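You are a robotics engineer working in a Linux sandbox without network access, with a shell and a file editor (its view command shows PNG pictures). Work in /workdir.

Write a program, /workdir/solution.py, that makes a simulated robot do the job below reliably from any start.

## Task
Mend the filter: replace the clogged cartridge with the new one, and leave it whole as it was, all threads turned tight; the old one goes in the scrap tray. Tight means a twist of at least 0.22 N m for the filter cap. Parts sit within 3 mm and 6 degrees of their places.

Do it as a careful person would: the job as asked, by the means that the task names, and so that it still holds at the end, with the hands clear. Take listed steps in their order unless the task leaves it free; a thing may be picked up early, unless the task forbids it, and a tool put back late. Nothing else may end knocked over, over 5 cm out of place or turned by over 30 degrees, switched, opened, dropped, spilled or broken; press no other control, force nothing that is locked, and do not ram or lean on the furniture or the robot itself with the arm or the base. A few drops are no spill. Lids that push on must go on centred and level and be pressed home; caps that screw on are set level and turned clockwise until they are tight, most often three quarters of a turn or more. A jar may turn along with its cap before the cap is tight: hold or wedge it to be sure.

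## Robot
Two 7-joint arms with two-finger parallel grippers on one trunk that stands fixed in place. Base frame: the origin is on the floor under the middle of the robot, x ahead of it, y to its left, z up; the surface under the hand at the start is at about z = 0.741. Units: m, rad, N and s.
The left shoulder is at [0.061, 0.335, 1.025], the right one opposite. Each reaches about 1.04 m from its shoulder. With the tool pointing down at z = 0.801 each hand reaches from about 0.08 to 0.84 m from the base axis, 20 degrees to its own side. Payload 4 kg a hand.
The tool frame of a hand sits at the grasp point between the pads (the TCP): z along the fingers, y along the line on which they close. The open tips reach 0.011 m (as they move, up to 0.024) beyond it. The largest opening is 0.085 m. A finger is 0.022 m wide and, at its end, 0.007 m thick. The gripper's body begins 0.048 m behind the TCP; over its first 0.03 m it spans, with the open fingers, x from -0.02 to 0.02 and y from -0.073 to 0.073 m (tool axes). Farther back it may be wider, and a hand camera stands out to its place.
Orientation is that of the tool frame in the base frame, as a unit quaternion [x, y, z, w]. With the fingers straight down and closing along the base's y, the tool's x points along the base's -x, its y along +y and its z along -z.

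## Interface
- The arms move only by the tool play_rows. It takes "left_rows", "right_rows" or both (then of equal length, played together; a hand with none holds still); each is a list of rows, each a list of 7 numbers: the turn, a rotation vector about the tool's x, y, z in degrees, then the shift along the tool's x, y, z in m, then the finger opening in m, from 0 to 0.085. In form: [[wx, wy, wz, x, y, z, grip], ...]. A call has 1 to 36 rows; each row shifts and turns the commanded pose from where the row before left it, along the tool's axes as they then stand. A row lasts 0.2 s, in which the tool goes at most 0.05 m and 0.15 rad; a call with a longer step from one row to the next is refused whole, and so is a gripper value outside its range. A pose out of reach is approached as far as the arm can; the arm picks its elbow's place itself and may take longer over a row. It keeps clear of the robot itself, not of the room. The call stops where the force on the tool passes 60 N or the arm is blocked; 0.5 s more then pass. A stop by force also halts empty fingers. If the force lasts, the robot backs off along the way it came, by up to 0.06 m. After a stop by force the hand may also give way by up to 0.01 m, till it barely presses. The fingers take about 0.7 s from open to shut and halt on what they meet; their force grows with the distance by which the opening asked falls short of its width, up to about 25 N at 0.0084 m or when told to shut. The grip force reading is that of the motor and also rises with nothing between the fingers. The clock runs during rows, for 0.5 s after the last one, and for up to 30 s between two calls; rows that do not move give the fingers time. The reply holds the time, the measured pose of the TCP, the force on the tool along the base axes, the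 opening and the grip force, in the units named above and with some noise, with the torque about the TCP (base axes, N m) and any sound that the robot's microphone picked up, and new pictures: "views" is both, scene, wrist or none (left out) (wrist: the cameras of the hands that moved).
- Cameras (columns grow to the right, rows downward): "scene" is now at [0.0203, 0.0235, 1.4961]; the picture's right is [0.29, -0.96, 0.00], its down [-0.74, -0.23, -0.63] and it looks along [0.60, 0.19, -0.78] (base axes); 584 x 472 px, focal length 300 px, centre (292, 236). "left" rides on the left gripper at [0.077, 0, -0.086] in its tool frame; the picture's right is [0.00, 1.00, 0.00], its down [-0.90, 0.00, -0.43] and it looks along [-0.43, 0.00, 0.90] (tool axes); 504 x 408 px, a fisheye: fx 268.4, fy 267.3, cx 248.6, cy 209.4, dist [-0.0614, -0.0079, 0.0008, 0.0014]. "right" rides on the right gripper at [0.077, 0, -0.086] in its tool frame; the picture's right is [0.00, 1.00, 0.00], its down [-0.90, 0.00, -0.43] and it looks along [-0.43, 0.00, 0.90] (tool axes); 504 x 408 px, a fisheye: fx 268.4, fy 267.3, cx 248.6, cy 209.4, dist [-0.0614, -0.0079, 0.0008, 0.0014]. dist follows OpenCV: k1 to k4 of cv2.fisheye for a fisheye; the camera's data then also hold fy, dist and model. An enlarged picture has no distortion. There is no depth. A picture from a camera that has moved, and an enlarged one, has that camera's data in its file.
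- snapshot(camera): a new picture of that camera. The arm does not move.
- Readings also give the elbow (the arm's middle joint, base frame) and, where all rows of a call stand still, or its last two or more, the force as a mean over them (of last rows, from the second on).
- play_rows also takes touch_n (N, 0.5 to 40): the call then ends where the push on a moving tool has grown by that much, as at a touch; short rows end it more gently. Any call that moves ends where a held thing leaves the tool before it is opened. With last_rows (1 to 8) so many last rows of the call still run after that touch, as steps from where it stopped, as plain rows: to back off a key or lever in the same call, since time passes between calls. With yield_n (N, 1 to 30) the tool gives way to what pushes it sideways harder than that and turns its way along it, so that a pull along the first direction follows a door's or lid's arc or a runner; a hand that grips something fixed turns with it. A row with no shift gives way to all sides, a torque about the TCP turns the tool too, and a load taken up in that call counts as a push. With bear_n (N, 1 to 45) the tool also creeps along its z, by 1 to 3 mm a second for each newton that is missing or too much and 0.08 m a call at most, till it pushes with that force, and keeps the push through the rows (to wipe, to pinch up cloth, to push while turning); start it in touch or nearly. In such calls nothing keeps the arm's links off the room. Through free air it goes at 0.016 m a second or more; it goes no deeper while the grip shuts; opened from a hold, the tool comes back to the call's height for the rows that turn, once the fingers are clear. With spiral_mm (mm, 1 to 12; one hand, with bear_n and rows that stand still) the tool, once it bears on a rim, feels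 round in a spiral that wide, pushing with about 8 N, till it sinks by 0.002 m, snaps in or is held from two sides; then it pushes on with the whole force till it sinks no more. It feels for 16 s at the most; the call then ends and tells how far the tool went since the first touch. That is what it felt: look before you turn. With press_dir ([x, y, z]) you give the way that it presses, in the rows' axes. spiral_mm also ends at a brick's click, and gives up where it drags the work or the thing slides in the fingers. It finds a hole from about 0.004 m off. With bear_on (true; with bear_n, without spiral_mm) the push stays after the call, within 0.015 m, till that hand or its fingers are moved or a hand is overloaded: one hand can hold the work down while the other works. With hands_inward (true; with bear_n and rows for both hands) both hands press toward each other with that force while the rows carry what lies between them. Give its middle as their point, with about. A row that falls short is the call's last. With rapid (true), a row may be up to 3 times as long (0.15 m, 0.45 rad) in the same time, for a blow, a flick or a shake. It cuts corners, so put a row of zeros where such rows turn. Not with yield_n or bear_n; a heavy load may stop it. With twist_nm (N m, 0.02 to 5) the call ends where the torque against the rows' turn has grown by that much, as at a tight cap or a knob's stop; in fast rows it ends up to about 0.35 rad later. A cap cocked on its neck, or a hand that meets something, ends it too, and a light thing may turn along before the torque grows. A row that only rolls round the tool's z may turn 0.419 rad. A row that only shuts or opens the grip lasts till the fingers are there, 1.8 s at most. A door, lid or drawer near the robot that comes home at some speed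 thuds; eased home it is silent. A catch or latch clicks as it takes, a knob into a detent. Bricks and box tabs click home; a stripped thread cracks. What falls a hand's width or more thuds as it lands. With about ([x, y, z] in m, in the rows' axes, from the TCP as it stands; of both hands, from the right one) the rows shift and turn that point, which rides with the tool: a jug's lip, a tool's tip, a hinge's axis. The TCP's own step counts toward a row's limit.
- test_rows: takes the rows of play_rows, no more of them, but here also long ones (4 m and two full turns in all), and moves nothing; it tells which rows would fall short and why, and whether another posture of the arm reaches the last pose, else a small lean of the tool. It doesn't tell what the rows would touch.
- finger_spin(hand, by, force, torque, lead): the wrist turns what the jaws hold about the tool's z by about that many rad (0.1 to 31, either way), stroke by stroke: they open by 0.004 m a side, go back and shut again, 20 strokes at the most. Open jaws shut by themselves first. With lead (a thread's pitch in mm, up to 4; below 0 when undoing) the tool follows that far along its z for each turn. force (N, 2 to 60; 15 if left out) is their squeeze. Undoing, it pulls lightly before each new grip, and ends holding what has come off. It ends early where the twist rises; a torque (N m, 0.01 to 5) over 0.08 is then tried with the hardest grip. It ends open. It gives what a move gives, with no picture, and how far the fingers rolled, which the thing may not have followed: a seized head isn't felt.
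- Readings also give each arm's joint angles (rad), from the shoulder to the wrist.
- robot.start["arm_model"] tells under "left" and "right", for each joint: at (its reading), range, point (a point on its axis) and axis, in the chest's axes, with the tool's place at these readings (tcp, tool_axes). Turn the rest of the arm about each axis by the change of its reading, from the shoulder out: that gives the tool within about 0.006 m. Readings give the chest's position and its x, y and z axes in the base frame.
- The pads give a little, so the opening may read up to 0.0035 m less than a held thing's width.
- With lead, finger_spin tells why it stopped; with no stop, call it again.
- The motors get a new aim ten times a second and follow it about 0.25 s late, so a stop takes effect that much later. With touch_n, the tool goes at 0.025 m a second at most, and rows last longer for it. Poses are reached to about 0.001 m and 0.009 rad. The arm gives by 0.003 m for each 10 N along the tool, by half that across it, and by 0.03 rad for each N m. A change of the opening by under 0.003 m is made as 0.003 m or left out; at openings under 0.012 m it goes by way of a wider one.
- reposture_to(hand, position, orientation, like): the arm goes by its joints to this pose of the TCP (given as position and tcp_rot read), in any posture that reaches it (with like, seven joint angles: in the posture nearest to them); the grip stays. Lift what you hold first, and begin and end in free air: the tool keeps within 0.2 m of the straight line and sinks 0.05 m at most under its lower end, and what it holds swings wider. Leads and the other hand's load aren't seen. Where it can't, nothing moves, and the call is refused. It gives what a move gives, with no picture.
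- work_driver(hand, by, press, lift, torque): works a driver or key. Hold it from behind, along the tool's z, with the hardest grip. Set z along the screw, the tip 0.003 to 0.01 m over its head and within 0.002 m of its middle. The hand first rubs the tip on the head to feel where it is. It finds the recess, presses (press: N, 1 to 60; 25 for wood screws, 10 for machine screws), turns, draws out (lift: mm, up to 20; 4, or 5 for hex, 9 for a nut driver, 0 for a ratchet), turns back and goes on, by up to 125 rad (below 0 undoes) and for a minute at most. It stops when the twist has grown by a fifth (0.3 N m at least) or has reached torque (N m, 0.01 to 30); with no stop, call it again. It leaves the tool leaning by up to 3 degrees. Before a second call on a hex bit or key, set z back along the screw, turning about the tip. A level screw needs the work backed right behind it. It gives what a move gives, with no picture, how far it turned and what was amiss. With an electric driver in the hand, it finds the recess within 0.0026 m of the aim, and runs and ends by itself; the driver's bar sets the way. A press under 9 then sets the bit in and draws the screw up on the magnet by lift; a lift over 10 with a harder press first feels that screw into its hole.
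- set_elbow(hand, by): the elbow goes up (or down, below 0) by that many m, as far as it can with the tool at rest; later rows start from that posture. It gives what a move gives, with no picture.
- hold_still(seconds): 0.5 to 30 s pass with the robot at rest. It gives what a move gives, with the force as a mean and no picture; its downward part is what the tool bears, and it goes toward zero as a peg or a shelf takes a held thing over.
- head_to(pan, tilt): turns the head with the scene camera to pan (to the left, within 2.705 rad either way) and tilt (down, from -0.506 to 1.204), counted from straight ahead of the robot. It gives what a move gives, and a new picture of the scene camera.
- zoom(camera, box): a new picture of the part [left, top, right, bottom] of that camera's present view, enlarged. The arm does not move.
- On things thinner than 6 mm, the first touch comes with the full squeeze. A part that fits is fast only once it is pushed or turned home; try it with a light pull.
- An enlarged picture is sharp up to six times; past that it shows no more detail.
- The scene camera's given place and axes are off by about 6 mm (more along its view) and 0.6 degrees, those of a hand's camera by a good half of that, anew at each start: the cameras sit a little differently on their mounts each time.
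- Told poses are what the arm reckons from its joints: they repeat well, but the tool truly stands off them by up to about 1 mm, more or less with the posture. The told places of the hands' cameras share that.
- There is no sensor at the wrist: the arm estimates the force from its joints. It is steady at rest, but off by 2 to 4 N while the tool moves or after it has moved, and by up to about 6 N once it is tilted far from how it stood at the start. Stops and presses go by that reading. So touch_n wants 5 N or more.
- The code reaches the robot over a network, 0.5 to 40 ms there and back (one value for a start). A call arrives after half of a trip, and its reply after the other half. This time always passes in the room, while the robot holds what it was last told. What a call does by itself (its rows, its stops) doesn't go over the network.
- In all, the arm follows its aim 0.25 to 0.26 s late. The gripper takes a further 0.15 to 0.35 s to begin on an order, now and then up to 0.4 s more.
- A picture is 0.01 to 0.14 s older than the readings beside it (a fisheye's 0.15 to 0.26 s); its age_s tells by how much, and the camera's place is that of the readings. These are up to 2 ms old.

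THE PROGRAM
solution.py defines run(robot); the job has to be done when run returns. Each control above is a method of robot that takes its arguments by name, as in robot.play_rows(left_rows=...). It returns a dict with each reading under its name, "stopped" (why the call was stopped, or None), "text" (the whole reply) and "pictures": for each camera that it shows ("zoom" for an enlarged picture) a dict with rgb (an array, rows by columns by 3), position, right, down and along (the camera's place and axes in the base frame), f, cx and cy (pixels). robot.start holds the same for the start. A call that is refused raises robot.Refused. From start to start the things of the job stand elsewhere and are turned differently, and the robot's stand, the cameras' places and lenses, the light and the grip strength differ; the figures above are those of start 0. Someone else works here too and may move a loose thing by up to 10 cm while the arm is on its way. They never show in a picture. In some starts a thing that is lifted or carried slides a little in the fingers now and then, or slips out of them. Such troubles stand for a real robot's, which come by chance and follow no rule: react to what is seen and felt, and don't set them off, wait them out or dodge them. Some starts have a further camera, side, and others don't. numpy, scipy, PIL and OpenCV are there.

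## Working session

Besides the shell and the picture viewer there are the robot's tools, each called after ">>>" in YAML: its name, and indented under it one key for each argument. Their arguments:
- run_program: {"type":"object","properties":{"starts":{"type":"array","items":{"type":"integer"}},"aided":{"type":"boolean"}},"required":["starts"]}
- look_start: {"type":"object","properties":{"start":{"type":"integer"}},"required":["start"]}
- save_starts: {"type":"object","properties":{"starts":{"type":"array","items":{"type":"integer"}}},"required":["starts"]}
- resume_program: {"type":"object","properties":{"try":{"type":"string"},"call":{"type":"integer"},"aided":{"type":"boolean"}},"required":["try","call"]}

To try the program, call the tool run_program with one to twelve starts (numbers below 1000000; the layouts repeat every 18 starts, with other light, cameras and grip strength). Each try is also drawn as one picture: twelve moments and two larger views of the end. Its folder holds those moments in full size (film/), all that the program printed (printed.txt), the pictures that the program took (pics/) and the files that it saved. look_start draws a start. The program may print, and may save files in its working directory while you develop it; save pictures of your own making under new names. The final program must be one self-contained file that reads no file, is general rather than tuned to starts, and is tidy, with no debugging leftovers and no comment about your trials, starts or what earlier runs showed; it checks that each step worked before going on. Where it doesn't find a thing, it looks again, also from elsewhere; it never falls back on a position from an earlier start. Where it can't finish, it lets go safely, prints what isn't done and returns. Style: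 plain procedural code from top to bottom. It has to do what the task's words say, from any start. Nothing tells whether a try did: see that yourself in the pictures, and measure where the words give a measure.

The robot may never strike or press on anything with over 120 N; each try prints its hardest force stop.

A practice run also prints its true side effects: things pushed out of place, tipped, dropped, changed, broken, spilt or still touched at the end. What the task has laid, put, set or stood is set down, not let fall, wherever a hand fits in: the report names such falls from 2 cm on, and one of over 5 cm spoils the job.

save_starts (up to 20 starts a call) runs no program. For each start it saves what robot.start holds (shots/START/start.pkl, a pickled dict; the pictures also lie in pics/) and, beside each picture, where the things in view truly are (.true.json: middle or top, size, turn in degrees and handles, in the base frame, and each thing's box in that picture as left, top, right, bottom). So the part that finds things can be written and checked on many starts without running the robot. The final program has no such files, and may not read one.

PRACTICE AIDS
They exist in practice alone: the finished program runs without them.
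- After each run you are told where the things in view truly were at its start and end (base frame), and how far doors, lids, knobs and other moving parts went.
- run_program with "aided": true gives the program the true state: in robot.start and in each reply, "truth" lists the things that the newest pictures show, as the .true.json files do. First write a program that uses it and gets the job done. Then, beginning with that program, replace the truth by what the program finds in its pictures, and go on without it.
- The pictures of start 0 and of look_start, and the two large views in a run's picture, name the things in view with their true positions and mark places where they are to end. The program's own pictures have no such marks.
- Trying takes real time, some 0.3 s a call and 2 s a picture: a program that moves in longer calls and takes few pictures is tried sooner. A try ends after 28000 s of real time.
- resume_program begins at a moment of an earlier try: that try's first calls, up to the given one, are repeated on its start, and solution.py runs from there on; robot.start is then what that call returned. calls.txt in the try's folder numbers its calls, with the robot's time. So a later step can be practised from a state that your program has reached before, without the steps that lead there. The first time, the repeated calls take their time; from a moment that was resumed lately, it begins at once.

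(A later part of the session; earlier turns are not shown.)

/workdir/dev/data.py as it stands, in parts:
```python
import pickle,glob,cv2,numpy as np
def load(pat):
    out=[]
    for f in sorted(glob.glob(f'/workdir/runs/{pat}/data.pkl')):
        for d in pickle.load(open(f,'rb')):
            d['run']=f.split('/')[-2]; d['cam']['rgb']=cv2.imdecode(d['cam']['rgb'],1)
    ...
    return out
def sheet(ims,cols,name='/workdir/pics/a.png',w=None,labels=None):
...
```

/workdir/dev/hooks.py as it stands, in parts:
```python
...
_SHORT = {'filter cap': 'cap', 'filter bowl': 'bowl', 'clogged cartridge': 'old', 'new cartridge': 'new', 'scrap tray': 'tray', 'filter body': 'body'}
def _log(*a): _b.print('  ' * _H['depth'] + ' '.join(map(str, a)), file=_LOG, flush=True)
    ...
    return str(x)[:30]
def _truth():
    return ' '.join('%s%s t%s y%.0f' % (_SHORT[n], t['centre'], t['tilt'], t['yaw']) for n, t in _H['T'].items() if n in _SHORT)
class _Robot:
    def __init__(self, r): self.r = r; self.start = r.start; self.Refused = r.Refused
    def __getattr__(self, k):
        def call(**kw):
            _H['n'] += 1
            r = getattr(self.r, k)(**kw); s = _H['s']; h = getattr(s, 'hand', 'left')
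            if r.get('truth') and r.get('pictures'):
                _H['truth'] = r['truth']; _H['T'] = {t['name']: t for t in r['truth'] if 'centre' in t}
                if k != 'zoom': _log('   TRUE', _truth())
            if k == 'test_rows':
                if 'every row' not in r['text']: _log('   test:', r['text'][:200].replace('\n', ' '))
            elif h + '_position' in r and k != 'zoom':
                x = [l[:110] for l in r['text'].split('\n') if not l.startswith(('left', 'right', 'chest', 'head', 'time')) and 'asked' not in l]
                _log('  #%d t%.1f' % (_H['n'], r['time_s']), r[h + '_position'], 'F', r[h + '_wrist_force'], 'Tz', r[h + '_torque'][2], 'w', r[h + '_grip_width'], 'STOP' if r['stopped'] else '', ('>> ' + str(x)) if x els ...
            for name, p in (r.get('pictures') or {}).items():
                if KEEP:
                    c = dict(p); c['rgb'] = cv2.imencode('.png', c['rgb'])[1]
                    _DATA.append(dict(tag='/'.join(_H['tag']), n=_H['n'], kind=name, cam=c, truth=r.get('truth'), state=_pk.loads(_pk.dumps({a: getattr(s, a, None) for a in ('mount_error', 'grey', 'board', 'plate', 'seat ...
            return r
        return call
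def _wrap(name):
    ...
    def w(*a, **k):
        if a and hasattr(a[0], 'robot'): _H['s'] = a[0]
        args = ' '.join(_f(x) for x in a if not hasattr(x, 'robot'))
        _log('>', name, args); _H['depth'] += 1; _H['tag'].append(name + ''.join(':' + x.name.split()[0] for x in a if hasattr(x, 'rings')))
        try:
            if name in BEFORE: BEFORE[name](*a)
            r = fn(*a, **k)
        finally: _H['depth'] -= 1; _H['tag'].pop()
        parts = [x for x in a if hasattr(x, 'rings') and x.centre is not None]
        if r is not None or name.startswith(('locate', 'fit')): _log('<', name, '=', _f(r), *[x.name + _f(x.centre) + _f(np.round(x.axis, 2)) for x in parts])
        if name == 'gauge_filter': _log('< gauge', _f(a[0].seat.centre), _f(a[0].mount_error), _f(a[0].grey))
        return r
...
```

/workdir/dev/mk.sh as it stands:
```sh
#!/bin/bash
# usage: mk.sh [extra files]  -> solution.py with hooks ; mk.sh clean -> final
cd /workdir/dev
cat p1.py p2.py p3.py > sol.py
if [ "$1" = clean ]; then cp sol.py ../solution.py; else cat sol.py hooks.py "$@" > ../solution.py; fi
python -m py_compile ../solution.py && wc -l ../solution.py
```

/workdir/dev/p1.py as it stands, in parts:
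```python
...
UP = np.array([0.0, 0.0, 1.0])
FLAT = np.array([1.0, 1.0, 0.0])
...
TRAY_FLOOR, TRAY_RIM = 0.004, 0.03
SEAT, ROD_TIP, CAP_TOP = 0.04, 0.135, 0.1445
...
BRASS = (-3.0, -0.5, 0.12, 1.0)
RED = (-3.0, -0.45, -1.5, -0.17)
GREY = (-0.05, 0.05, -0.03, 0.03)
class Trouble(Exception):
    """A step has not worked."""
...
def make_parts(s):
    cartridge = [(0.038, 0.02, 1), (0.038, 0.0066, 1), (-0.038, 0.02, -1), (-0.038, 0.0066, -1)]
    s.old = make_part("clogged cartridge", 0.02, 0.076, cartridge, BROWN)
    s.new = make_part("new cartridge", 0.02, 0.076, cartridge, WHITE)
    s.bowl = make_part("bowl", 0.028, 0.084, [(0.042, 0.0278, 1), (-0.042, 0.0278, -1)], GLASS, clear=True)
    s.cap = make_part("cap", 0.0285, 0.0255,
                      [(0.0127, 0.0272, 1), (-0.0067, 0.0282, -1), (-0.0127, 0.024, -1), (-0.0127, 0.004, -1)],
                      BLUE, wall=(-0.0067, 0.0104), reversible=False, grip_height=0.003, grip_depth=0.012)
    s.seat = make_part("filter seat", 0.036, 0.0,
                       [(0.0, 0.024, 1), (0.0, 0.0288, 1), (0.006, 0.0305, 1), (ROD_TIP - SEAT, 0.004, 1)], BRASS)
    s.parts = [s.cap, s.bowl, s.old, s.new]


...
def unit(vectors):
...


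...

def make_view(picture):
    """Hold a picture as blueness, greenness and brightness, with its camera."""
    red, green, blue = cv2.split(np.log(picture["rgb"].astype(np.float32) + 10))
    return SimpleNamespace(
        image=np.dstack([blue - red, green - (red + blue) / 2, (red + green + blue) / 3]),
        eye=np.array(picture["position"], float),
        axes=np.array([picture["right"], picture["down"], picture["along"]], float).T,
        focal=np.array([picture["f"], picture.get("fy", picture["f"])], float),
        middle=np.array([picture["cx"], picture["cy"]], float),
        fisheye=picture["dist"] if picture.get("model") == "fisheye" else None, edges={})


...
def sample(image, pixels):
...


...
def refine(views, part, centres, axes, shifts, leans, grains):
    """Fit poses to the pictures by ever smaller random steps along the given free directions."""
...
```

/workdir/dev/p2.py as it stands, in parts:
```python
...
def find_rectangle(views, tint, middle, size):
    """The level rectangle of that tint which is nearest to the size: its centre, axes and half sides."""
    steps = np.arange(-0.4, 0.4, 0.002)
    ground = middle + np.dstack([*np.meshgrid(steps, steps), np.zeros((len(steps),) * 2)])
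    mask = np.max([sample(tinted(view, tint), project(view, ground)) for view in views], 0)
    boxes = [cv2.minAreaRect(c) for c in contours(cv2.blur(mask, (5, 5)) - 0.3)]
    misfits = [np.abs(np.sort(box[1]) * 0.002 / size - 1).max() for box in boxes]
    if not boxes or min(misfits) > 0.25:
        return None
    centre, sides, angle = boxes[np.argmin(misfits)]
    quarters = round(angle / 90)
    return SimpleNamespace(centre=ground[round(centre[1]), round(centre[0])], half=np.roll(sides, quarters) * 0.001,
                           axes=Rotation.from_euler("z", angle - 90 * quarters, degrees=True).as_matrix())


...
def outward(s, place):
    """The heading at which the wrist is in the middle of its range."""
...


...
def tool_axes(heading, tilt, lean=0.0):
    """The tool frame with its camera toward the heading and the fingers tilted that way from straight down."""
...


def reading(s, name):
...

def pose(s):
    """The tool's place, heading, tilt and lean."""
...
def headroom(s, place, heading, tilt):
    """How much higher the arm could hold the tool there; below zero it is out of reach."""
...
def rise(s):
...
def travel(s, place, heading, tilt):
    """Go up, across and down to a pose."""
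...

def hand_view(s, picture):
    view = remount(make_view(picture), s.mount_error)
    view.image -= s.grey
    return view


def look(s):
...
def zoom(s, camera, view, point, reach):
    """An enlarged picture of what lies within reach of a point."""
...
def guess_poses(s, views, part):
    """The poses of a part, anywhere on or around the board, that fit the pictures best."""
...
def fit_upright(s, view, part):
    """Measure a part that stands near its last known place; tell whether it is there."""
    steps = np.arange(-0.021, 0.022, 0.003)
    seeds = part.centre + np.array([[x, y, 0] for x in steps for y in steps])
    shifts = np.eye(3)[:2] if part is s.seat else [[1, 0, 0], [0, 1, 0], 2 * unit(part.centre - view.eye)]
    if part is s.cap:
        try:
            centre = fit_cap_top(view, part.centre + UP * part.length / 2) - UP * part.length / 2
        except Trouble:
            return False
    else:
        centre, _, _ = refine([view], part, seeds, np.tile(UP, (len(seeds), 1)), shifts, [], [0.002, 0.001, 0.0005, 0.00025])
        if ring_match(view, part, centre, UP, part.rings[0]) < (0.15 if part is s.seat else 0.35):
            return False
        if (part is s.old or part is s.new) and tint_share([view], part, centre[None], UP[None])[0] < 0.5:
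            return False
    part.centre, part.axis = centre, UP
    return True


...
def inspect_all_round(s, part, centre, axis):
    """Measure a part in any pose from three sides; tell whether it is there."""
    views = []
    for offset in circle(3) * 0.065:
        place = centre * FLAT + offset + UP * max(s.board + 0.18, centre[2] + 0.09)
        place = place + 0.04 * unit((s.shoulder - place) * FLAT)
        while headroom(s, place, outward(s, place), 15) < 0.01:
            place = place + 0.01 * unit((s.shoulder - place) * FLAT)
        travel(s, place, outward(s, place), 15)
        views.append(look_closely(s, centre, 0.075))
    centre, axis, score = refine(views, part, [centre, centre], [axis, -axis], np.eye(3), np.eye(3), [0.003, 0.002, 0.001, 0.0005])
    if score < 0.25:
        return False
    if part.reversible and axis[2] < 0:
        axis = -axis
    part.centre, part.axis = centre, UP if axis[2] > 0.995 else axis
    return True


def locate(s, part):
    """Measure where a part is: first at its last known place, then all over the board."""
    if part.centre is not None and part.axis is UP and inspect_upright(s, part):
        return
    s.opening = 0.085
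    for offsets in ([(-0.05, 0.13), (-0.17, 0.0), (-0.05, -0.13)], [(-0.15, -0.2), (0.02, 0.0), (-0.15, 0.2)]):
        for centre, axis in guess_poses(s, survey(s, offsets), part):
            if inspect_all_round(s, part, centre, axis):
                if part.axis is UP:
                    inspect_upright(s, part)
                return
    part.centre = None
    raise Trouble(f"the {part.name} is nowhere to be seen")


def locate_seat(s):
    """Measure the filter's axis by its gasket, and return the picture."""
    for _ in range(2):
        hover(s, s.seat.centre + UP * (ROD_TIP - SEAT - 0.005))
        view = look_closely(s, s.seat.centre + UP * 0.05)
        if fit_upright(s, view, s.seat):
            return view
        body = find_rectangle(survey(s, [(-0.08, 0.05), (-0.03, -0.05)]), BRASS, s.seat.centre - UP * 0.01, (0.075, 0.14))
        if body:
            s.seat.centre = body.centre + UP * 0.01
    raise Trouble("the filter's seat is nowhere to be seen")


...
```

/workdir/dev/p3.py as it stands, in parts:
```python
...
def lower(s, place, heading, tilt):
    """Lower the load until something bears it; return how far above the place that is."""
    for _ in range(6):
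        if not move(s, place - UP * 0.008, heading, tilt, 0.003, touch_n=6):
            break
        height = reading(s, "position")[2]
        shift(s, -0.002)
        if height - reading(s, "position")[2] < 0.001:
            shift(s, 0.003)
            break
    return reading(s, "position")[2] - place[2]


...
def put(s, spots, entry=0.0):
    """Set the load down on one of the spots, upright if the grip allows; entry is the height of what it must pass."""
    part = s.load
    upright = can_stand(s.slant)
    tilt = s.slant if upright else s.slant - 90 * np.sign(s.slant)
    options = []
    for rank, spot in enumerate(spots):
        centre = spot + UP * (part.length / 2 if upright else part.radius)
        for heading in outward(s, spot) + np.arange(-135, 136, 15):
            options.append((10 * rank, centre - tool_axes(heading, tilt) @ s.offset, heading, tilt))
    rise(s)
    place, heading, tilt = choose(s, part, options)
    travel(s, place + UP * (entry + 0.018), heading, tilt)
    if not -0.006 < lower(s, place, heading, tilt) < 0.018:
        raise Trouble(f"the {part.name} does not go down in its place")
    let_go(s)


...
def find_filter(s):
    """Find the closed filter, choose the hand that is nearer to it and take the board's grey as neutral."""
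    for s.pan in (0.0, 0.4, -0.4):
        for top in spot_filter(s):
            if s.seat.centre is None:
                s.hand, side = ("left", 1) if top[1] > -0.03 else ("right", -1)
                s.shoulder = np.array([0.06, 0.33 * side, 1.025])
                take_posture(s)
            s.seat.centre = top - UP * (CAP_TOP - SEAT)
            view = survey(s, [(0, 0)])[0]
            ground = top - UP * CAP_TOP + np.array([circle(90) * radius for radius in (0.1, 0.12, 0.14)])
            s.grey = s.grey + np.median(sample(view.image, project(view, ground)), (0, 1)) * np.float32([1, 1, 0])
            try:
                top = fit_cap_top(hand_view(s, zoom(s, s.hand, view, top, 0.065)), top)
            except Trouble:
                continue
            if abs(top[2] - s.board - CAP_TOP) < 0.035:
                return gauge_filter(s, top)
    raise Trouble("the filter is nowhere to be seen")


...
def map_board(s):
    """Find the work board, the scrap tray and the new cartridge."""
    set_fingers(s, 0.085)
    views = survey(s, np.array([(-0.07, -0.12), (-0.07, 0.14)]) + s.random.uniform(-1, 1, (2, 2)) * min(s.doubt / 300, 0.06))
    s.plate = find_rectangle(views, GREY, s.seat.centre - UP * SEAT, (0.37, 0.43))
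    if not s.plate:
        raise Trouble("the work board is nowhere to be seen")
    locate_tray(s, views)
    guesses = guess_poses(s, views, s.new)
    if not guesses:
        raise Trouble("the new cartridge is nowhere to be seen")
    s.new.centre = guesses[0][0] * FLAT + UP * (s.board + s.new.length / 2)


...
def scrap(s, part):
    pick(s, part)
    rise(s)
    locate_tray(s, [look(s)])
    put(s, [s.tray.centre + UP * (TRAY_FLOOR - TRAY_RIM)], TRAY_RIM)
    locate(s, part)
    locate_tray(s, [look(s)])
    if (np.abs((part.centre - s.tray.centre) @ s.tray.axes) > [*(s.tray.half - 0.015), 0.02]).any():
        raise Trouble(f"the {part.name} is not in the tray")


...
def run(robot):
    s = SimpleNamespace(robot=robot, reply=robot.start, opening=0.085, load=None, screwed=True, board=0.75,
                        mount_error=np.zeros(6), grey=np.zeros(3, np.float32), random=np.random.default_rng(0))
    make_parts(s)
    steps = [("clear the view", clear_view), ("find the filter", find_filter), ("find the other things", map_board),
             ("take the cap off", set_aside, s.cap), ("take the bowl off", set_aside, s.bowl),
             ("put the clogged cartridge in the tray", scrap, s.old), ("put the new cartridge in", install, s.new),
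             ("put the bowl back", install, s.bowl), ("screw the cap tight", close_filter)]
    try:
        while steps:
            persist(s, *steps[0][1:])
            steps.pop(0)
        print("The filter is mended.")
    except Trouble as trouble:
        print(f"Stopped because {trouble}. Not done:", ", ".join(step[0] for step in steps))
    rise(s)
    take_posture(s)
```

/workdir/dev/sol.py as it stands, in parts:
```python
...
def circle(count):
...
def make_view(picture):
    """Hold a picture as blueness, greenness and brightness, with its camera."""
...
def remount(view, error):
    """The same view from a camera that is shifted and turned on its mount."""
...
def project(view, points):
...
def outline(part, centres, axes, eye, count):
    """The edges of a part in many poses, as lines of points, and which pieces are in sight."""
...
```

```bash
cd /workdir && grep -n "" runs/010_start4/log.txt | sed -n '/install bowl/,$p' | cut -c1-260 | head -70; ls -la runs/010_start4/
```

```text
300:> install bowl
301:  > fit_on bowl
302:    > pick bowl
303:      > locate bowl
304:          #192 t292.9 [0.474, -0.0451, 0.9374] F [0.6, 0.0, -0.7] Tz -0.08 w 0.0848  
305:          #193 t294.1 [0.4746, -0.0449, 0.8926] F [0.0, 0.3, -1.0] Tz 0.02 w 0.0848  
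306:           TRUE new[0.558, -0.154, 0.835] t0 y78 bowl[0.409, -0.065, 0.799] t0 y-90 cap[0.437, -0.149, 0.77] t0 y6 old[0.528, -0.301, 0.799] t0 y-120 body[0.557, -0.154, 0.824] t0 y-104 tray[0.508, -0.303, 0.772] t0 y-105
307:          #194 t295.0 [0.4746, -0.0456, 0.8928] F [0.0, 0.2, -0.9] Tz 0.09 w 0.0848  
308:        > fit_upright . bowl
309:          > ring_match . bowl [0.4628, -0.0565, 0.8035] [0.0, 0.0, 1.0] (0.042,0.0278,1)
310:          < ring_match = 0.117 bowl[0.4743, -0.0453, 0.8005][0.0, 0.0, 1.0]
311:        < fit_upright = False bowl[0.4743, -0.0453, 0.8005][0.0, 0.0, 1.0]
312:          #196 t296.4 [0.4743, -0.046, 0.9374] F [-0.3, 0.2, -1.2] Tz 0.02 w 0.0848  
313:          #197 t297.5 [0.5076, -0.0235, 1.0061] F [1.2, -0.3, -0.6] Tz -0.03 w 0.0848  
314:           TRUE new[0.558, -0.154, 0.835] t0 y78 bowl[0.409, -0.065, 0.799] t0 y-90 cap[0.437, -0.149, 0.77] t0 y6 old[0.528, -0.301, 0.799] t0 y-120 body[0.557, -0.154, 0.824] t0 y-104 tray[0.508, -0.303, 0.772] t0 y-105
315:          #198 t298.5 [0.508, -0.0233, 1.0069] F [0.9, 0.1, -0.8] Tz 0.17 w 0.0848  
316:          #199 t300.0 [0.3862, -0.1539, 1.0071] F [-0.8, 0.6, -1.8] Tz -0.09 w 0.0848  
317:           TRUE new[0.558, -0.154, 0.835] t0 y78 bowl[0.409, -0.065, 0.799] t0 y-90 cap[0.437, -0.149, 0.77] t0 y6 old[0.528, -0.301, 0.799] t0 y-120 body[0.557, -0.154, 0.824] t0 y-104 tray[0.508, -0.303, 0.772] t0 y-105
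318:          #200 t301.0 [0.3862, -0.1535, 1.0074] F [-0.7, 0.9, -0.4] Tz -0.11 w 0.0848  
319:          #201 t302.5 [0.5081, -0.2852, 1.0069] F [0.3, 0.2, -0.5] Tz -0.01 w 0.0848  
320:           TRUE new[0.558, -0.154, 0.835] t0 y78 bowl[0.409, -0.065, 0.799] t0 y-90 cap[0.437, -0.149, 0.77] t0 y6 old[0.528, -0.301, 0.799] t0 y-120 tray[0.508, -0.303, 0.772] t0 y-105 body[0.557, -0.154, 0.824] t0 y-104
321:          #202 t303.5 [0.508, -0.2839, 1.0074] F [-0.3, 0.6, -0.3] Tz 0.01 w 0.0848  
322:        > guess_poses (.,.,.) bowl
323:        < guess_poses = (([0.4098, -0.0634, 0.7987],[-0.0336, 0.025, 0.9991]),([0.4336, -0.0535, 0.7953],[0.536, 0.2247, 0.8137]),([0.4309, -0.0555, 0.7928],[0.5874, 0.2499, 0.7697]),([0.4174, -0.0951, 0.8041],[0.1302, -0.6224, 0.7718])) bowl[0.4743, -0.04
324:        > inspect_all_round bowl [0.4098, -0.0634, 0.7987] [-0.0336, 0.025, 0.9991]
325:            #203 t306.2 [0.4407, -0.0848, 0.9375] F [1.0, 0.0, -0.3] Tz 0.06 w 0.0848  
326:            #204 t306.9 [0.4415, -0.0848, 0.9373] F [0.2, 0.1, -0.5] Tz 0.06 w 0.0848  
327:             TRUE new[0.558, -0.154, 0.835] t0 y78 bowl[0.409, -0.065, 0.799] t0 y-90 cap[0.437, -0.149, 0.77] t0 y6 old[0.528, -0.301, 0.799] t0 y-120 body[0.557, -0.154, 0.824] t0 y-104 tray[0.508, -0.303, 0.772] t0 y-105
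328:            #205 t307.9 [0.4415, -0.0847, 0.9373] F [0.1, 0.3, -0.5] Tz 0.05 w 0.0848  
329:            #207 t309.2 [0.3488, -0.0366, 0.9367] F [0.2, 0.3, -0.8] Tz 0.02 w 0.0848  
330:            #208 t310.0 [0.35, -0.0354, 0.9376] F [0.9, 1.1, 0.2] Tz 0.05 w 0.0848  
331:             TRUE new[0.558, -0.154, 0.835] t0 y78 bowl[0.409, -0.065, 0.799] t0 y-90 cap[0.437, -0.149, 0.77] t0 y6 old[0.528, -0.301, 0.799] t0 y-120 body[0.557, -0.154, 0.824] t0 y-104 tray[0.508, -0.303, 0.772] t0 y-105
332:            #209 t310.9 [0.3501, -0.0356, 0.9377] F [0.7, 0.7, 0.0] Tz 0.04 w 0.0848  
333:            #211 t312.1 [0.3435, -0.1417, 0.9368] F [0.3, 0.9, -0.3] Tz 0.02 w 0.0848  
334:            #212 t312.9 [0.3448, -0.1415, 0.9379] F [-0.8, 0.3, -0.7] Tz 0.04 w 0.0848  
335:             TRUE new[0.558, -0.154, 0.835] t0 y78 bowl[0.409, -0.065, 0.799] t0 y-90 cap[0.437, -0.149, 0.77] t0 y6 old[0.528, -0.301, 0.799] t0 y-120 body[0.557, -0.154, 0.824] t0 y-104 tray[0.508, -0.303, 0.772] t0 y-105
336:            #213 t313.8 [0.3447, -0.1414, 0.9378] F [-0.9, 0.2, -0.6] Tz 0.03 w 0.0848  
337:        < inspect_all_round = True bowl[0.4097, -0.0644, 0.7986][0.0, 0.0, 1.0]
338:          #215 t315.7 [0.4103, -0.0651, 0.9371] F [-0.6, -0.5, -1.1] Tz 0.02 w 0.0848  
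339:          #216 t316.9 [0.4082, -0.0639, 0.8906] F [0.8, -0.8, 0.2] Tz 0.13 w 0.0848  
340:           TRUE new[0.558, -0.154, 0.835] t0 y78 bowl[0.409, -0.065, 0.799] t0 y-90 cap[0.437, -0.149, 0.77] t0 y6 old[0.528, -0.301, 0.799] t0 y-120 body[0.557, -0.154, 0.824] t0 y-104 tray[0.508, -0.303, 0.772] t0 y-105
341:          #217 t317.8 [0.4085, -0.0638, 0.891] F [0.9, -0.8, 0.0] Tz 0.15 w 0.0848  
342:        > fit_upright . bowl
343:          > ring_match . bowl [0.4046, -0.0682, 0.7817] [0.0, 0.0, 1.0] (0.042,0.0278,1)
344:          < ring_match = 0.5392 bowl[0.4097, -0.0644, 0.7986][0.0, 0.0, 1.0]
345:        < fit_upright = True bowl[0.4046, -0.0682, 0.7817][0.0, 0.0, 1.0]
346:      < locate = None bowl[0.4046, -0.0682, 0.7817][0.0, 0.0, 1.0]
347:      > choose bowl ((25,[0.4046, -0.0682, 0.8038],-82.78,-35),(22.5,[0.4046, -0.0682, 0.8051],-82.78,-30),(20,[0.4046, -0.0682, 0.8062],-82.78,-25),(17.5,[0.4046, -0.0682, 0.8071],-82.78,-20),(15,[0.4046, -0.0682, 0.8078],-82.78,-15),(12.5,[0.4046, -0.068
348:      < choose = ([0.4046, -0.0682, 0.8078],37.22,15) bowl[0.4046, -0.0682, 0.7817][0.0, 0.0, 1.0]
349:        #220 t319.5 [0.4084, -0.0643, 0.9377] F [0.0, 0.8, -0.6] Tz -0.07 w 0.076  
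350:        #221 t320.3 [0.4054, -0.0686, 0.9367] F [0.5, -0.9, -1.2] Tz 0.14 w 0.076  
351:        #222 t321.6 [0.4045, -0.0674, 0.862] F [0.6, -0.2, -1.2] Tz 0.06 w 0.076  
352:        #223 t324.4 [0.4048, -0.0685, 0.8086] F [0.8, 1.3, -1.2] Tz -0.03 w 0.076  
353:        #224 t326.2 [0.4046, -0.0685, 0.8088] F [0.8, 0.0, -0.5] Tz -0.03 w 0.0568  
354:    > put ([0.5574, -0.1539, 0.7972]) 0.095
355:        #225 t329.4 [0.4043, -0.0684, 0.9982] F [0.3, 0.4, -1.8] Tz -0.03 w 0.0568  
356:      > choose bowl ((0,[0.5574, -0.1537, 0.8663],-115.5,15.05),(0,[0.5574, -0.1537, 0.8663],-100.5,15.05),(0,[0.5573, -0.1537, 0.8663],-85.5,15.05),(0,[0.5573, -0.1537, 0.8663],-70.5,15.05),(0,[0.5572, -0.1537, 0.8663],-55.5,15.05),(0,[0.5572, -0.1538, 0.
357:      < choose = ([0.5572, -0.154, 0.8663],19.5,15.05) bowl[0.4046, -0.0682, 0.7817][0.0, 0.0, 1.0]
358:        #227 t331.8 [0.5569, -0.1552, 0.9977] F [0.0, 0.4, -1.2] Tz -0.09 w 0.0568  
359:        #228 t332.5 [0.5568, -0.154, 0.9798] F [-0.4, 1.1, -1.1] Tz 0.02 w 0.0568  
360:      > lower [0.5572, -0.154, 0.8663] 19.5 15.05
361:          #229 t340.3 [0.557, -0.1533, 0.8723] F [-0.6, 1.0, -1.1] Tz 0.07 w 0.0568  
362:          #230 t341.8 [0.5567, -0.1537, 0.8575] F [0.7, -0.3, -1.7] Tz -0.02 w 0.0568  
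363:      < lower = -0.008809
364:> calm_down the bowl does not go down in i
365:  PRINT Trying again: the bowl does not go down in its place
366:    #231 t344.0 [0.5569, -0.1536, 0.8579] F [0.6, -0.4, -1.6] Tz -0.02 w 0.0568  
367:  > put <generator object free_spots a
368:      #232 t346.5 [0.5564, -0.1529, 0.9988] F [0.3, 0.8, -1.6] Tz 0.07 w 0.0568  
369:    > choose bowl ((0,[0.4738, -0.0451, 0.8263],-100.5,15.05),(0,[0.4738, -0.0451, 0.8263],-85.47,15.05),(0,[0.4737, -0.0451, 0.8263],-70.47,15.05),(0,[0.4737, -0.0452, 0.8263],-55.47,15.05),(0,[0.4736, -0.0452, 0.8263],-40.47,15.05),(0,[0.4736, -0.0452, 0
total 19700
drwxr-xr-x  4 agent agent     4096 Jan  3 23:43 .
drwxr-xr-x 24 agent agent     4096 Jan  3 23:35 ..
-rw-r--r--  1 agent agent     5621 Jan  1  1970 calls.txt
-rw-r--r--  1 agent agent 18738188 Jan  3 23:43 data.pkl
drwxr-xr-x  2 agent agent     4096 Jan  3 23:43 film
-rw-r--r--  1 agent agent  1309155 Jan  1  1970 film.png
-rw-r--r--  1 agent agent    39964 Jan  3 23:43 log.txt
drwxr-xr-x  2 agent agent     4096 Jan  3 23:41 pics
-rw-r--r--  1 agent agent      503 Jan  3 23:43 printed.txt
-rw-r--r--  1 agent agent    45699 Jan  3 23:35 solution.py
```

```bash
cd /workdir && grep -n "find_rectangle =\|gauge\|feels_tight\|lower =" runs/010_start*/log.txt | cut -c1-200; sed -n '/feels_tight/,$p' runs/010_start1/log.txt | cut -c1-150 | head -12; cd dev; cat >> data.py <<'EOF'
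def view_of(d,sol):
    v=sol.remount(sol.make_view(d['cam']),d['state']['mount_error']); v.image-=d['state']['grey']; v.rgb=d['cam']['rgb']; return v
def draw(sol,v,part,c,a,col=(0,255,0),im=None):
    im=v.rgb.copy() if im is None else im
    for pts,seen in sol.outline(part,np.array(c,float)[None],np.array(a,float)[None],v.eye,48):
        uv=sol.project(v,pts)[0]; seen=np.broadcast_to(seen,(1,len(uv)-1))[0]
        for p,ok in zip((uv[1:]+uv[:-1])/2,seen):
            if ok and np.abs(p).max()<5000: cv2.circle(im,tuple(np.round(p).astype(int)),1,col,-1)
    return im
EOF
python -c "
from data import *
import sol
D=load('010_start4')
ims=[];lab=[]
for d in D:
    if d['n']==218:
        v=view_of(d,sol); p=d['state']['parts'][1]; ims.append(draw(sol,v,p,[0.4046, -0.0682, 0.7817],[0,0,1],(255,0,0),draw(sol,v,p,[0.4097, -0.0644, 0.7986],[0,0,1])));lab.append('bowl')
    if d['tag'].startswith(('scrap','map')) and d['kind']!='zoom': ims.append(d['cam']['rgb']);lab.append(d['tag']+str(d['n']))
sheet(ims,4,labels=lab)
"
```

```text
runs/010_start1/log.txt:14:  > gauge_filter [0.5401, 0.0534, 0.8884]
runs/010_start1/log.txt:30:  < gauge [0.543, 0.0521, 0.7885] [0.0013, -0.001, -0.0044, 0.0087, -0.0042, 0.0008] [0.01979999989271164, 0.0012000000569969416, 0.0]
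runs/010_start1/log.txt:41:  < find_rectangle = rect[0.513, 0.0441, 0.7485][0.1638, 0.2081]
runs/010_start1/log.txt:43:  < find_rectangle = rect[0.565, -0.0979, 0.7785][0.0575, 0.0543]
runs/010_start1/log.txt:117:    < lower = 0.0013
runs/010_start1/log.txt:149:    < lower = 0.001335
runs/010_start1/log.txt:175:  < find_rectangle = rect[0.5671, -0.1019, 0.7785][0.0573, 0.0482]
runs/010_start1/log.txt:185:    < lower = -0.0003292
runs/010_start1/log.txt:201:  < find_rectangle = rect[0.5671, -0.1059, 0.7785][0.0569, 0.0467]
runs/010_start1/log.txt:243:      < lower = 0.001126
runs/010_start1/log.txt:291:      < lower = -0.0003421
runs/010_start1/log.txt:338:      < lower = 0.001115
runs/010_start1/log.txt:389:    > feels_tight 
runs/010_start1/log.txt:393:    < feels_tight = True
runs/010_start4/log.txt:14:  > gauge_filter [0.5568, -0.1526, 0.893]
runs/010_start4/log.txt:30:  < gauge [0.5572, -0.1528, 0.7972] [-0.0, 0.0006, -0.0085, 0.0012, 0.0017, 0.0001] [-0.25760000944137573, -0.013100000098347664, 0.0]
runs/010_start4/log.txt:41:  < find_rectangle = rect[0.5312, -0.1428, 0.7572][0.1693, 0.2076]
runs/010_start4/log.txt:43:  < find_rectangle = rect[0.5132, -0.2928, 0.7872][0.0571, 0.0556]
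runs/010_start4/log.txt:123:    < lower = -1.11e-16
runs/010_start4/log.txt:155:    < lower = 0.001251
runs/010_start4/log.txt:181:  < find_rectangle = rect[0.5291, -0.3012, 0.7872][0.039, 0.0497]
runs/010_start4/log.txt:191:    < lower = -0.0002298
runs/010_start4/log.txt:241:  < find_rectangle = rect[0.5111, -0.3032, 0.7872][0.057, 0.0463]
runs/010_start4/log.txt:283:      < lower = 0.0003421
runs/010_start4/log.txt:363:      < lower = -0.008809
runs/010_start4/log.txt:375:    < lower = -0.008009
runs/010_start4/log.txt:387:    < lower = -0.008309
runs/010_start4/log.txt:399:    < lower = -0.008909
runs/010_start4/log.txt:411:    < lower = -0.007909
runs/010_start4/log.txt:423:    < lower = -0.008009
runs/010_start4/log.txt:435:    < lower = -0.008409
    > feels_tight 
        #251 t459.3 [0.5436, 0.0521, 0.8957] F [-0.6, -2.0, -1.4] Tz 0.42 w 0.0581  
        #252 t460.4 [0.5436, 0.0521, 0.8957] F [-0.2, -2.6, -1.5] Tz 0.56 w 0.0581  
        #253 t461.5 [0.5437, 0.0522, 0.8957] F [0.4, -1.1, -1.2] Tz 0.56 w 0.0581  
    < feels_tight = True
      #254 t462.8 [0.5435, 0.052, 0.8957] F [-0.2, -1.1, -1.2] Tz -0.07 w 0.0741  
    #255 t463.9 [0.5429, 0.0518, 0.9284] F [-0.6, -2.0, -0.6] Tz -0.18 w 0.0847  
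    #256 t466.8 [0.5431, 0.0516, 0.95] F [-0.5, -2.1, 0.4] Tz 0.07 w 0.0847  
     TRUE new[0.544, 0.052, 0.826] t0 y117 bowl[0.542, 0.052, 0.83] t0 y-80 cap[0.543, 0.052, 0.88] t0 y170 old[0.567, -0.102, 0.79] t0 y-88 body[0.54
    #257 t467.8 [0.5432, 0.0517, 0.9499] F [-0.6, -2.2, 0.4] Tz 0.08 w 0.0847  
  > fit_upright . cap
    > fit_cap_top . [0.5428, 0.052, 0.8998]
```

View /workdir/pics/a.png

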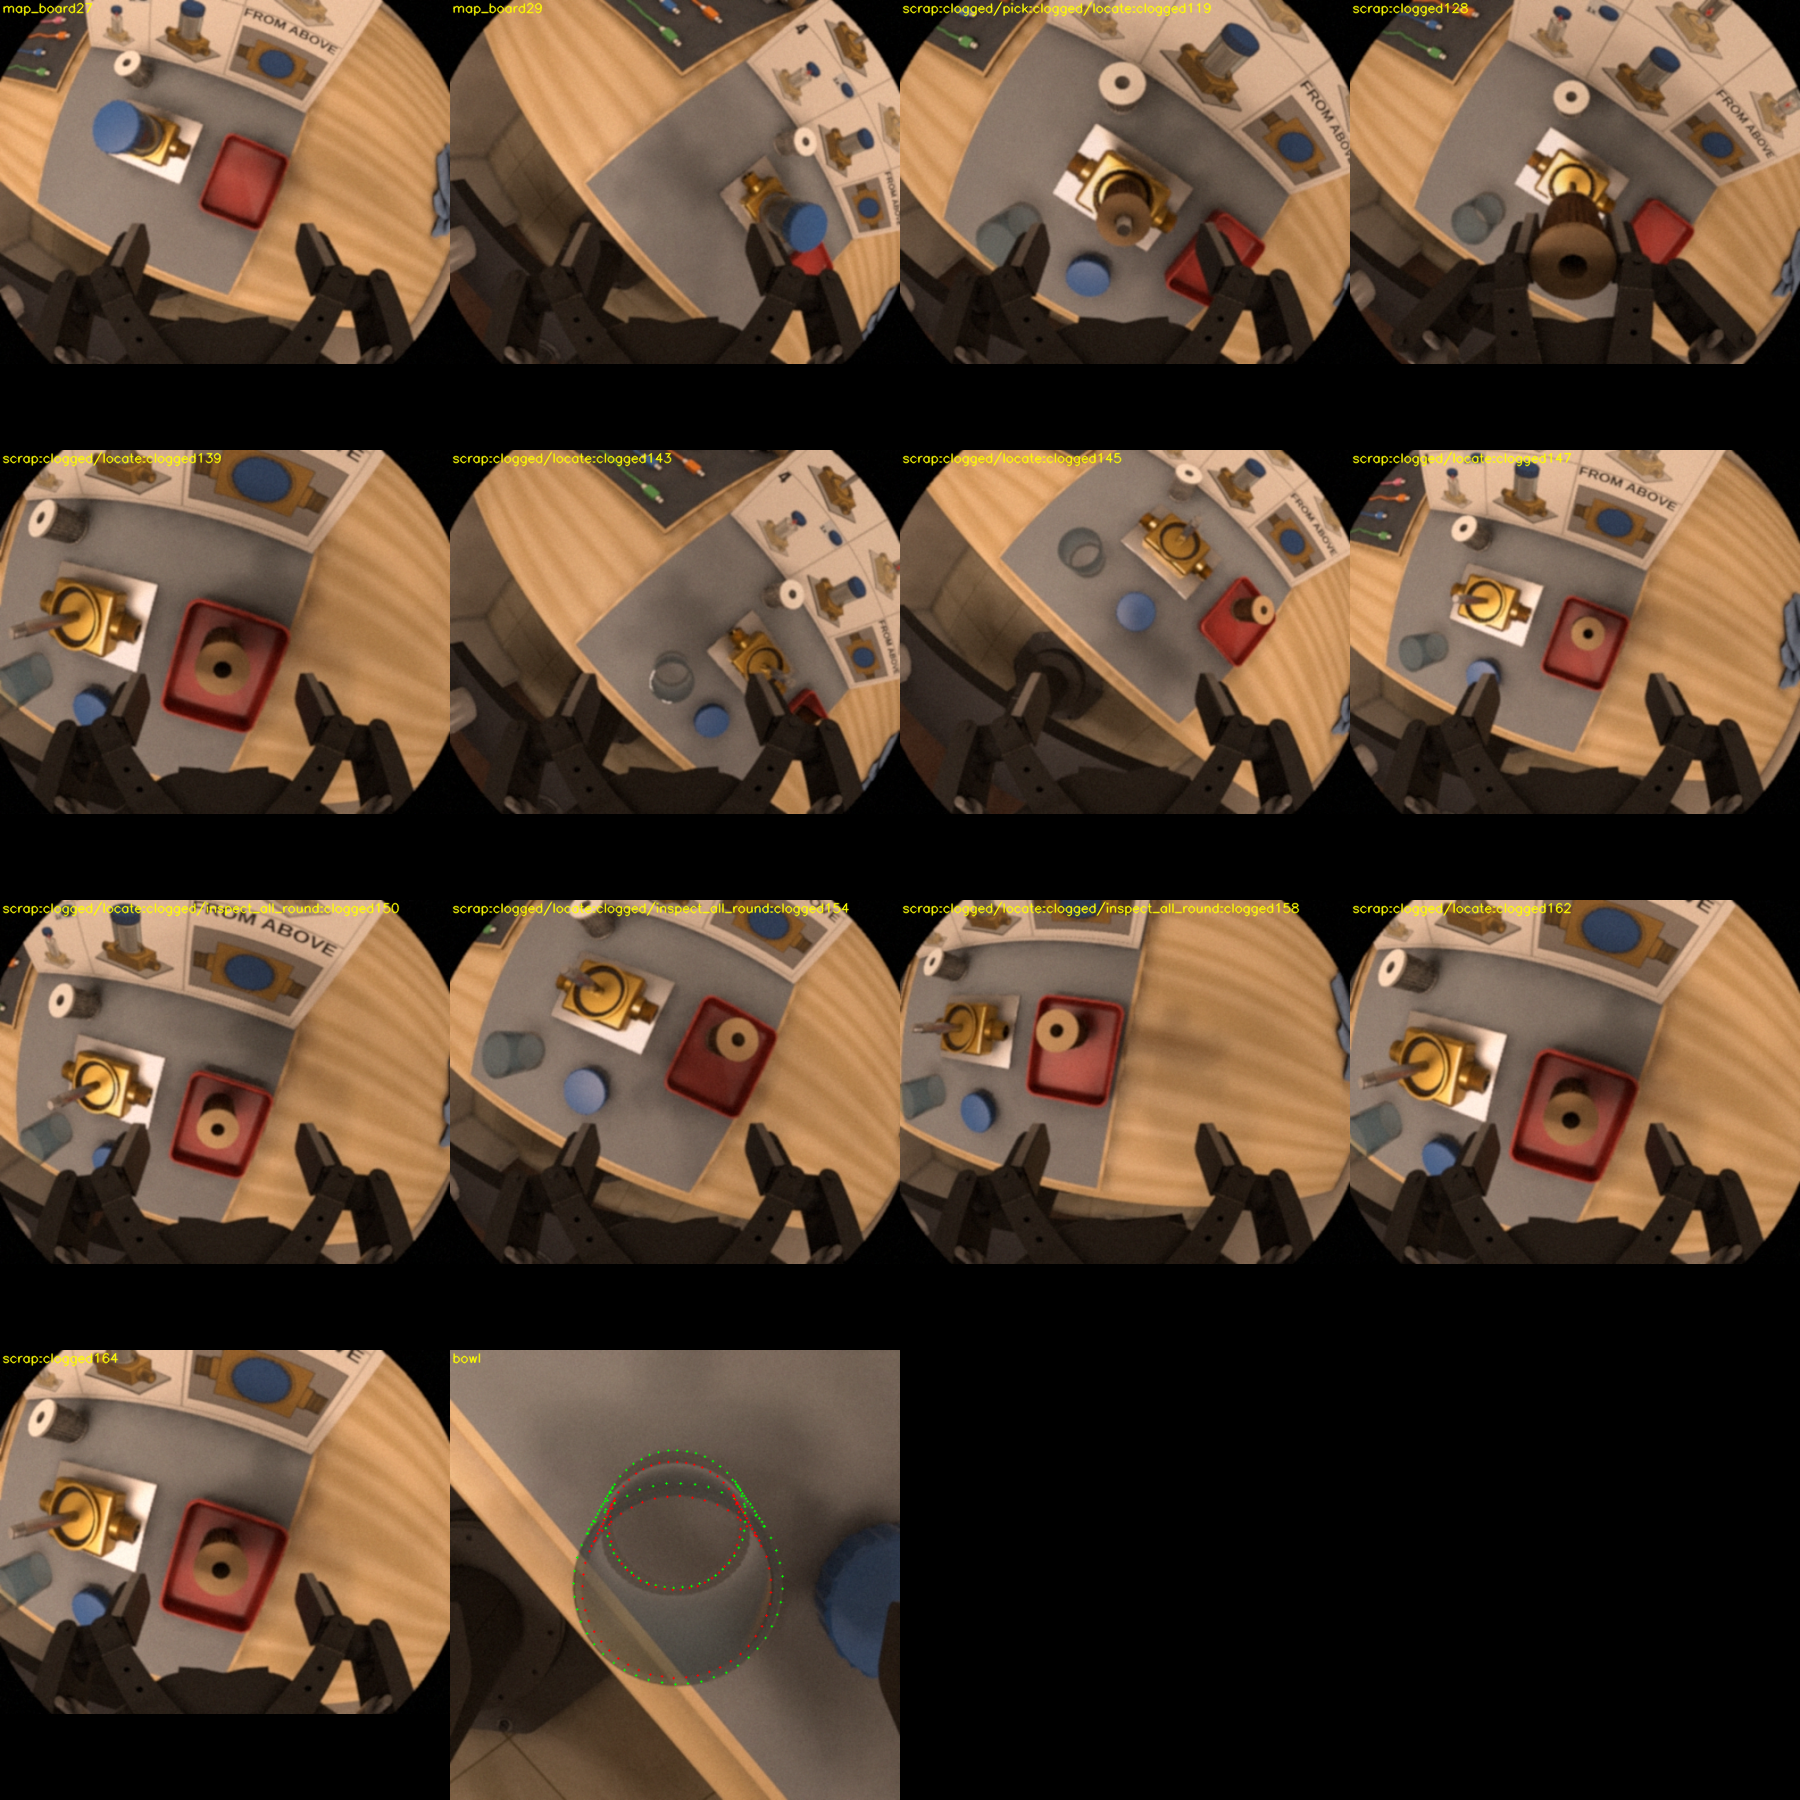

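```bash
cd /workdir/dev && cat > ed.py <<'EOF'
def sub(f,a,b):
    t=open(f).read()
    assert t.count(a)==1,(f,t.count(a),a[:70])
    open(f,'w').write(t.replace(a,b))
def fn(f,name,b):
    import re
    t=open(f).read()
    m=re.search(r'^def %s\(.*?(?=^\S|\Z)'%name,t[:],re.S|re.M) 
    i=t.index('def %s('%name); m=re.search(r'\n\n\n(?=\S)|\n*\Z',t[i:])
    j=i+m.start()
    open(f,'w').write(t[:i]+b.strip('\n')+t[j:] if b.strip() else t[:i]+t[j:].lstrip('\n'))
EOF
python - <<'EOF'
from ed import *
sub('p1.py','def make_view(picture):','def make_view(picture, balance=1.0):')
sub('p1.py','np.log(picture["rgb"].astype(np.float32) + 10)','np.log(picture["rgb"] * np.float32(balance) + 10)')
sub('p1.py','''[(0.042, 0.0278, 1), (-0.042, 0.0278, -1)], GLASS, clear=True)''','''[(0.042 * end, radius, end) for radius in (0.0278, 0.025) for end in (1, -1)],
                       GLASS, clear=True)''')
fn('p2.py','hand_view','''
def hand_view(s, picture):
    return remount(make_view(picture, s.balance), s.mount_error)
''')
fn('p2.py','survey','''
def stand_over(s, point, height, back):
    """Hold the hand at a height above the board, set back from a point so that the camera is over it."""
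    inward = unit((s.shoulder - point) * FLAT)
    place = point * FLAT + UP * (s.board + height) + back * inward
    tilt = pose(s)[2] if s.load else 20
    while headroom(s, place, outward(s, place), tilt) < 0.02:
        place = place + 0.01 * inward
    travel(s, place, outward(s, place), tilt)


def survey(s, point, offsets):
    """Pictures from high up of the places at these offsets from a point."""
    views = []
    for offset in offsets:
        stand_over(s, point + [*offset, 0], 0.25, 0.07)
        views.append(look(s))
    return views
''')
sub('p2.py','''        place = centre * FLAT + offset + UP * max(s.board + 0.18, centre[2] + 0.09)
        place = place + 0.04 * unit((s.shoulder - place) * FLAT)
        while headroom(s, place, outward(s, place), 15) < 0.01:
            place = place + 0.01 * unit((s.shoulder - place) * FLAT)
        travel(s, place, outward(s, place), 15)
''','''        stand_over(s, centre + offset, max(0.18, centre[2] - s.board + 0.09), 0.055)
''')
sub('p2.py','''([(-0.05, 0.13), (-0.17, 0.0), (-0.05, -0.13)], [(-0.15, -0.2), (0.02, 0.0), (-0.15, 0.2)])''','''([(0.0, 0.11), (-0.12, 0.0), (0.0, -0.11)], [(-0.12, -0.2), (0.07, 0.0), (-0.12, 0.2)])''')
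sub('p2.py','guess_poses(s, survey(s, offsets), part)','guess_poses(s, survey(s, s.seat.centre, offsets), part)')
sub('p2.py','''        body = find_rectangle(survey(s, [(-0.08, 0.05), (-0.03, -0.05)]), BRASS, s.seat.centre - UP * 0.01, (0.075, 0.14))''','''        views = survey(s, s.seat.centre, [(-0.04, 0.05), (0.02, -0.05)])
        body = find_rectangle(views, BRASS, s.seat.centre - UP * 0.01, (0.075, 0.14))''')
fn('p2.py','locate_tray','''
def locate_tray(s):
    """Measure the scrap tray: first at its last known place, then from all round the filter."""
    level = s.seat.centre + UP * (TRAY_RIM - SEAT)
    points = [s.tray.centre] if s.tray else []
    for point in points + [level + [x, y, 0] for x, y in ((0, -0.15), (-0.1, -0.2), (-0.12, 0), (0, 0.15))]:
        tray = find_rectangle(survey(s, point, [(0, 0)]), RED, level, (0.095, 0.115))
        if tray:
            s.tray = tray
            return
    raise Trouble("the scrap tray is nowhere to be seen")
''')
sub('p2.py','min(misfits) > 0.25','min(misfits) > 0.2')
sub('p2.py','''        centre, _, _ = refine([view], part, seeds, np.tile(UP, (len(seeds), 1)), shifts, [], [0.002, 0.001, 0.0005, 0.00025])
''','''        centre, _, _ = refine([view], part, seeds, np.tile(UP, (len(seeds), 1)), shifts[:2], [], [0.002, 0.001])
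        centre, _, _ = refine([view], part, centre, UP, shifts, [], [0.0005, 0.00025])
''')
sub('p3.py','''            view = survey(s, [(0, 0)])[0]
''','''            view = survey(s, top, [(0, 0)])[0]
''')
sub('p3.py','''            s.grey = s.grey + np.median(sample(view.image, project(view, ground)), (0, 1)) * np.float32([1, 1, 0])
''','''            grey = np.median(sample(view.rgb, project(view, ground)), (0, 1))
            s.balance = grey.mean() / grey
''')
sub('p3.py','grey=np.zeros(3, np.float32)','balance=1.0, tray=None')
sub('p1.py','''        image=np.dstack(''','''        rgb=picture["rgb"], image=np.dstack(''')
sub('p3.py','''            grey = np.median(sample(view.rgb, project(view, ground)), (0, 1))
            s.balance = grey.mean() / grey
''','''            colours = sample(cv2.blur(view.rgb + np.float32(1), (5, 5)), project(view, ground)) + 1e-3
            s.balance = np.median(colours.mean(2, keepdims=True) / colours, (0, 1))
''')
sub('p3.py','''    views = survey(s, np.array([(-0.07, -0.12), (-0.07, 0.14)]) + s.random.uniform(-1, 1, (2, 2)) * min(s.doubt / 300, 0.06))
    s.plate = find_rectangle(views, GREY, s.seat.centre - UP * SEAT, (0.37, 0.43))''','''    locate_tray(s)
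    offsets = np.array([(-0.04, -0.08), (-0.1, 0.05), (0.0, 0.14)]) + s.random.uniform(-1, 1, (3, 2)) * min(s.doubt / 300, 0.06)
    views = survey(s, s.seat.centre, offsets)
    s.plate = find_rectangle(views, GREY, s.seat.centre - UP * SEAT, (0.335, 0.42))''')
sub('p3.py','''    locate_tray(s, views)
''','')
sub('p3.py','''    rise(s)
    locate_tray(s, [look(s)])
''','''    locate_tray(s)
''')
sub('p3.py','''    locate_tray(s, [look(s)])
''','''    locate_tray(s)
''')
sub('p3.py','place - UP * 0.008, heading','place - UP * 0.03, heading')
sub('p3.py','if not -0.006 < lower','if not -0.027 < lower')
sub('hooks.py',"'grey', 'board'","'balance', 'board'")
sub('hooks.py',"a[0].grey","np.array(a[0].balance,float)")
sub('hooks.py',"_log('>', name, args)","_log('>', name, args[:70])")
sub('hooks.py',"if k != 'zoom': _log('   TRUE', _truth())","if k != 'zoom' and _truth(): _log('   TRUE', _truth(True))")
fn('hooks.py','_truth','XXX') if 0 else None
t=open('hooks.py').read()
i=t.index('def _truth'); j=t.index('class _Robot')
t=t[:i]+'''_LAST = {}
def _truth(commit=False):
    out = []
    for n, t in _H['T'].items():
        now = np.array([*t['centre'], t['tilt'] / 1000, t['yaw'] / 3000])
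        if n in _SHORT and (n not in _LAST or np.abs(_LAST[n] - now).max() > 0.0009):
            out.append('%s%s t%s y%.0f' % (_SHORT[n], t['centre'], t['tilt'], t['yaw']))
            if commit: _LAST[n] = now
    return ' '.join(out)
'''+t[j:]
open('hooks.py','w').write(t)
sub('data.py',"sol.make_view(d['cam']),d['state']['mount_error']); v.image-=d['state']['grey']; v.rgb=d['cam']['rgb']; return v","sol.make_view(d['cam'],d['state']['balance']),d['state']['mount_error']); return v")
EOF
cat > h_hold.py <<'EOF'
def _inhand(s, *a):
    if s.load and _H['T']:
        v = look(s); n = [k for k in _SHORT if k.endswith(s.load.name)][0]; t = _H['T'].get(n)
        zoom(s, s.hand, v, reading(s, 'position') - UP * s.load.length * 0.3, 0.055)
        if t:
            here, h, ti, _ = pose(s); e = np.array(t['centre']) - here - tool_axes(h, ti) @ s.offset
            _log('INHAND', s.load.name, np.round(e @ tool_axes(h, 0) * 1000, 1), 'tilt', t['tilt'])
BEFORE['lower'] = _inhand
EOF
./mk.sh h_hold.py
```

```text
1029 ../solution.py
```

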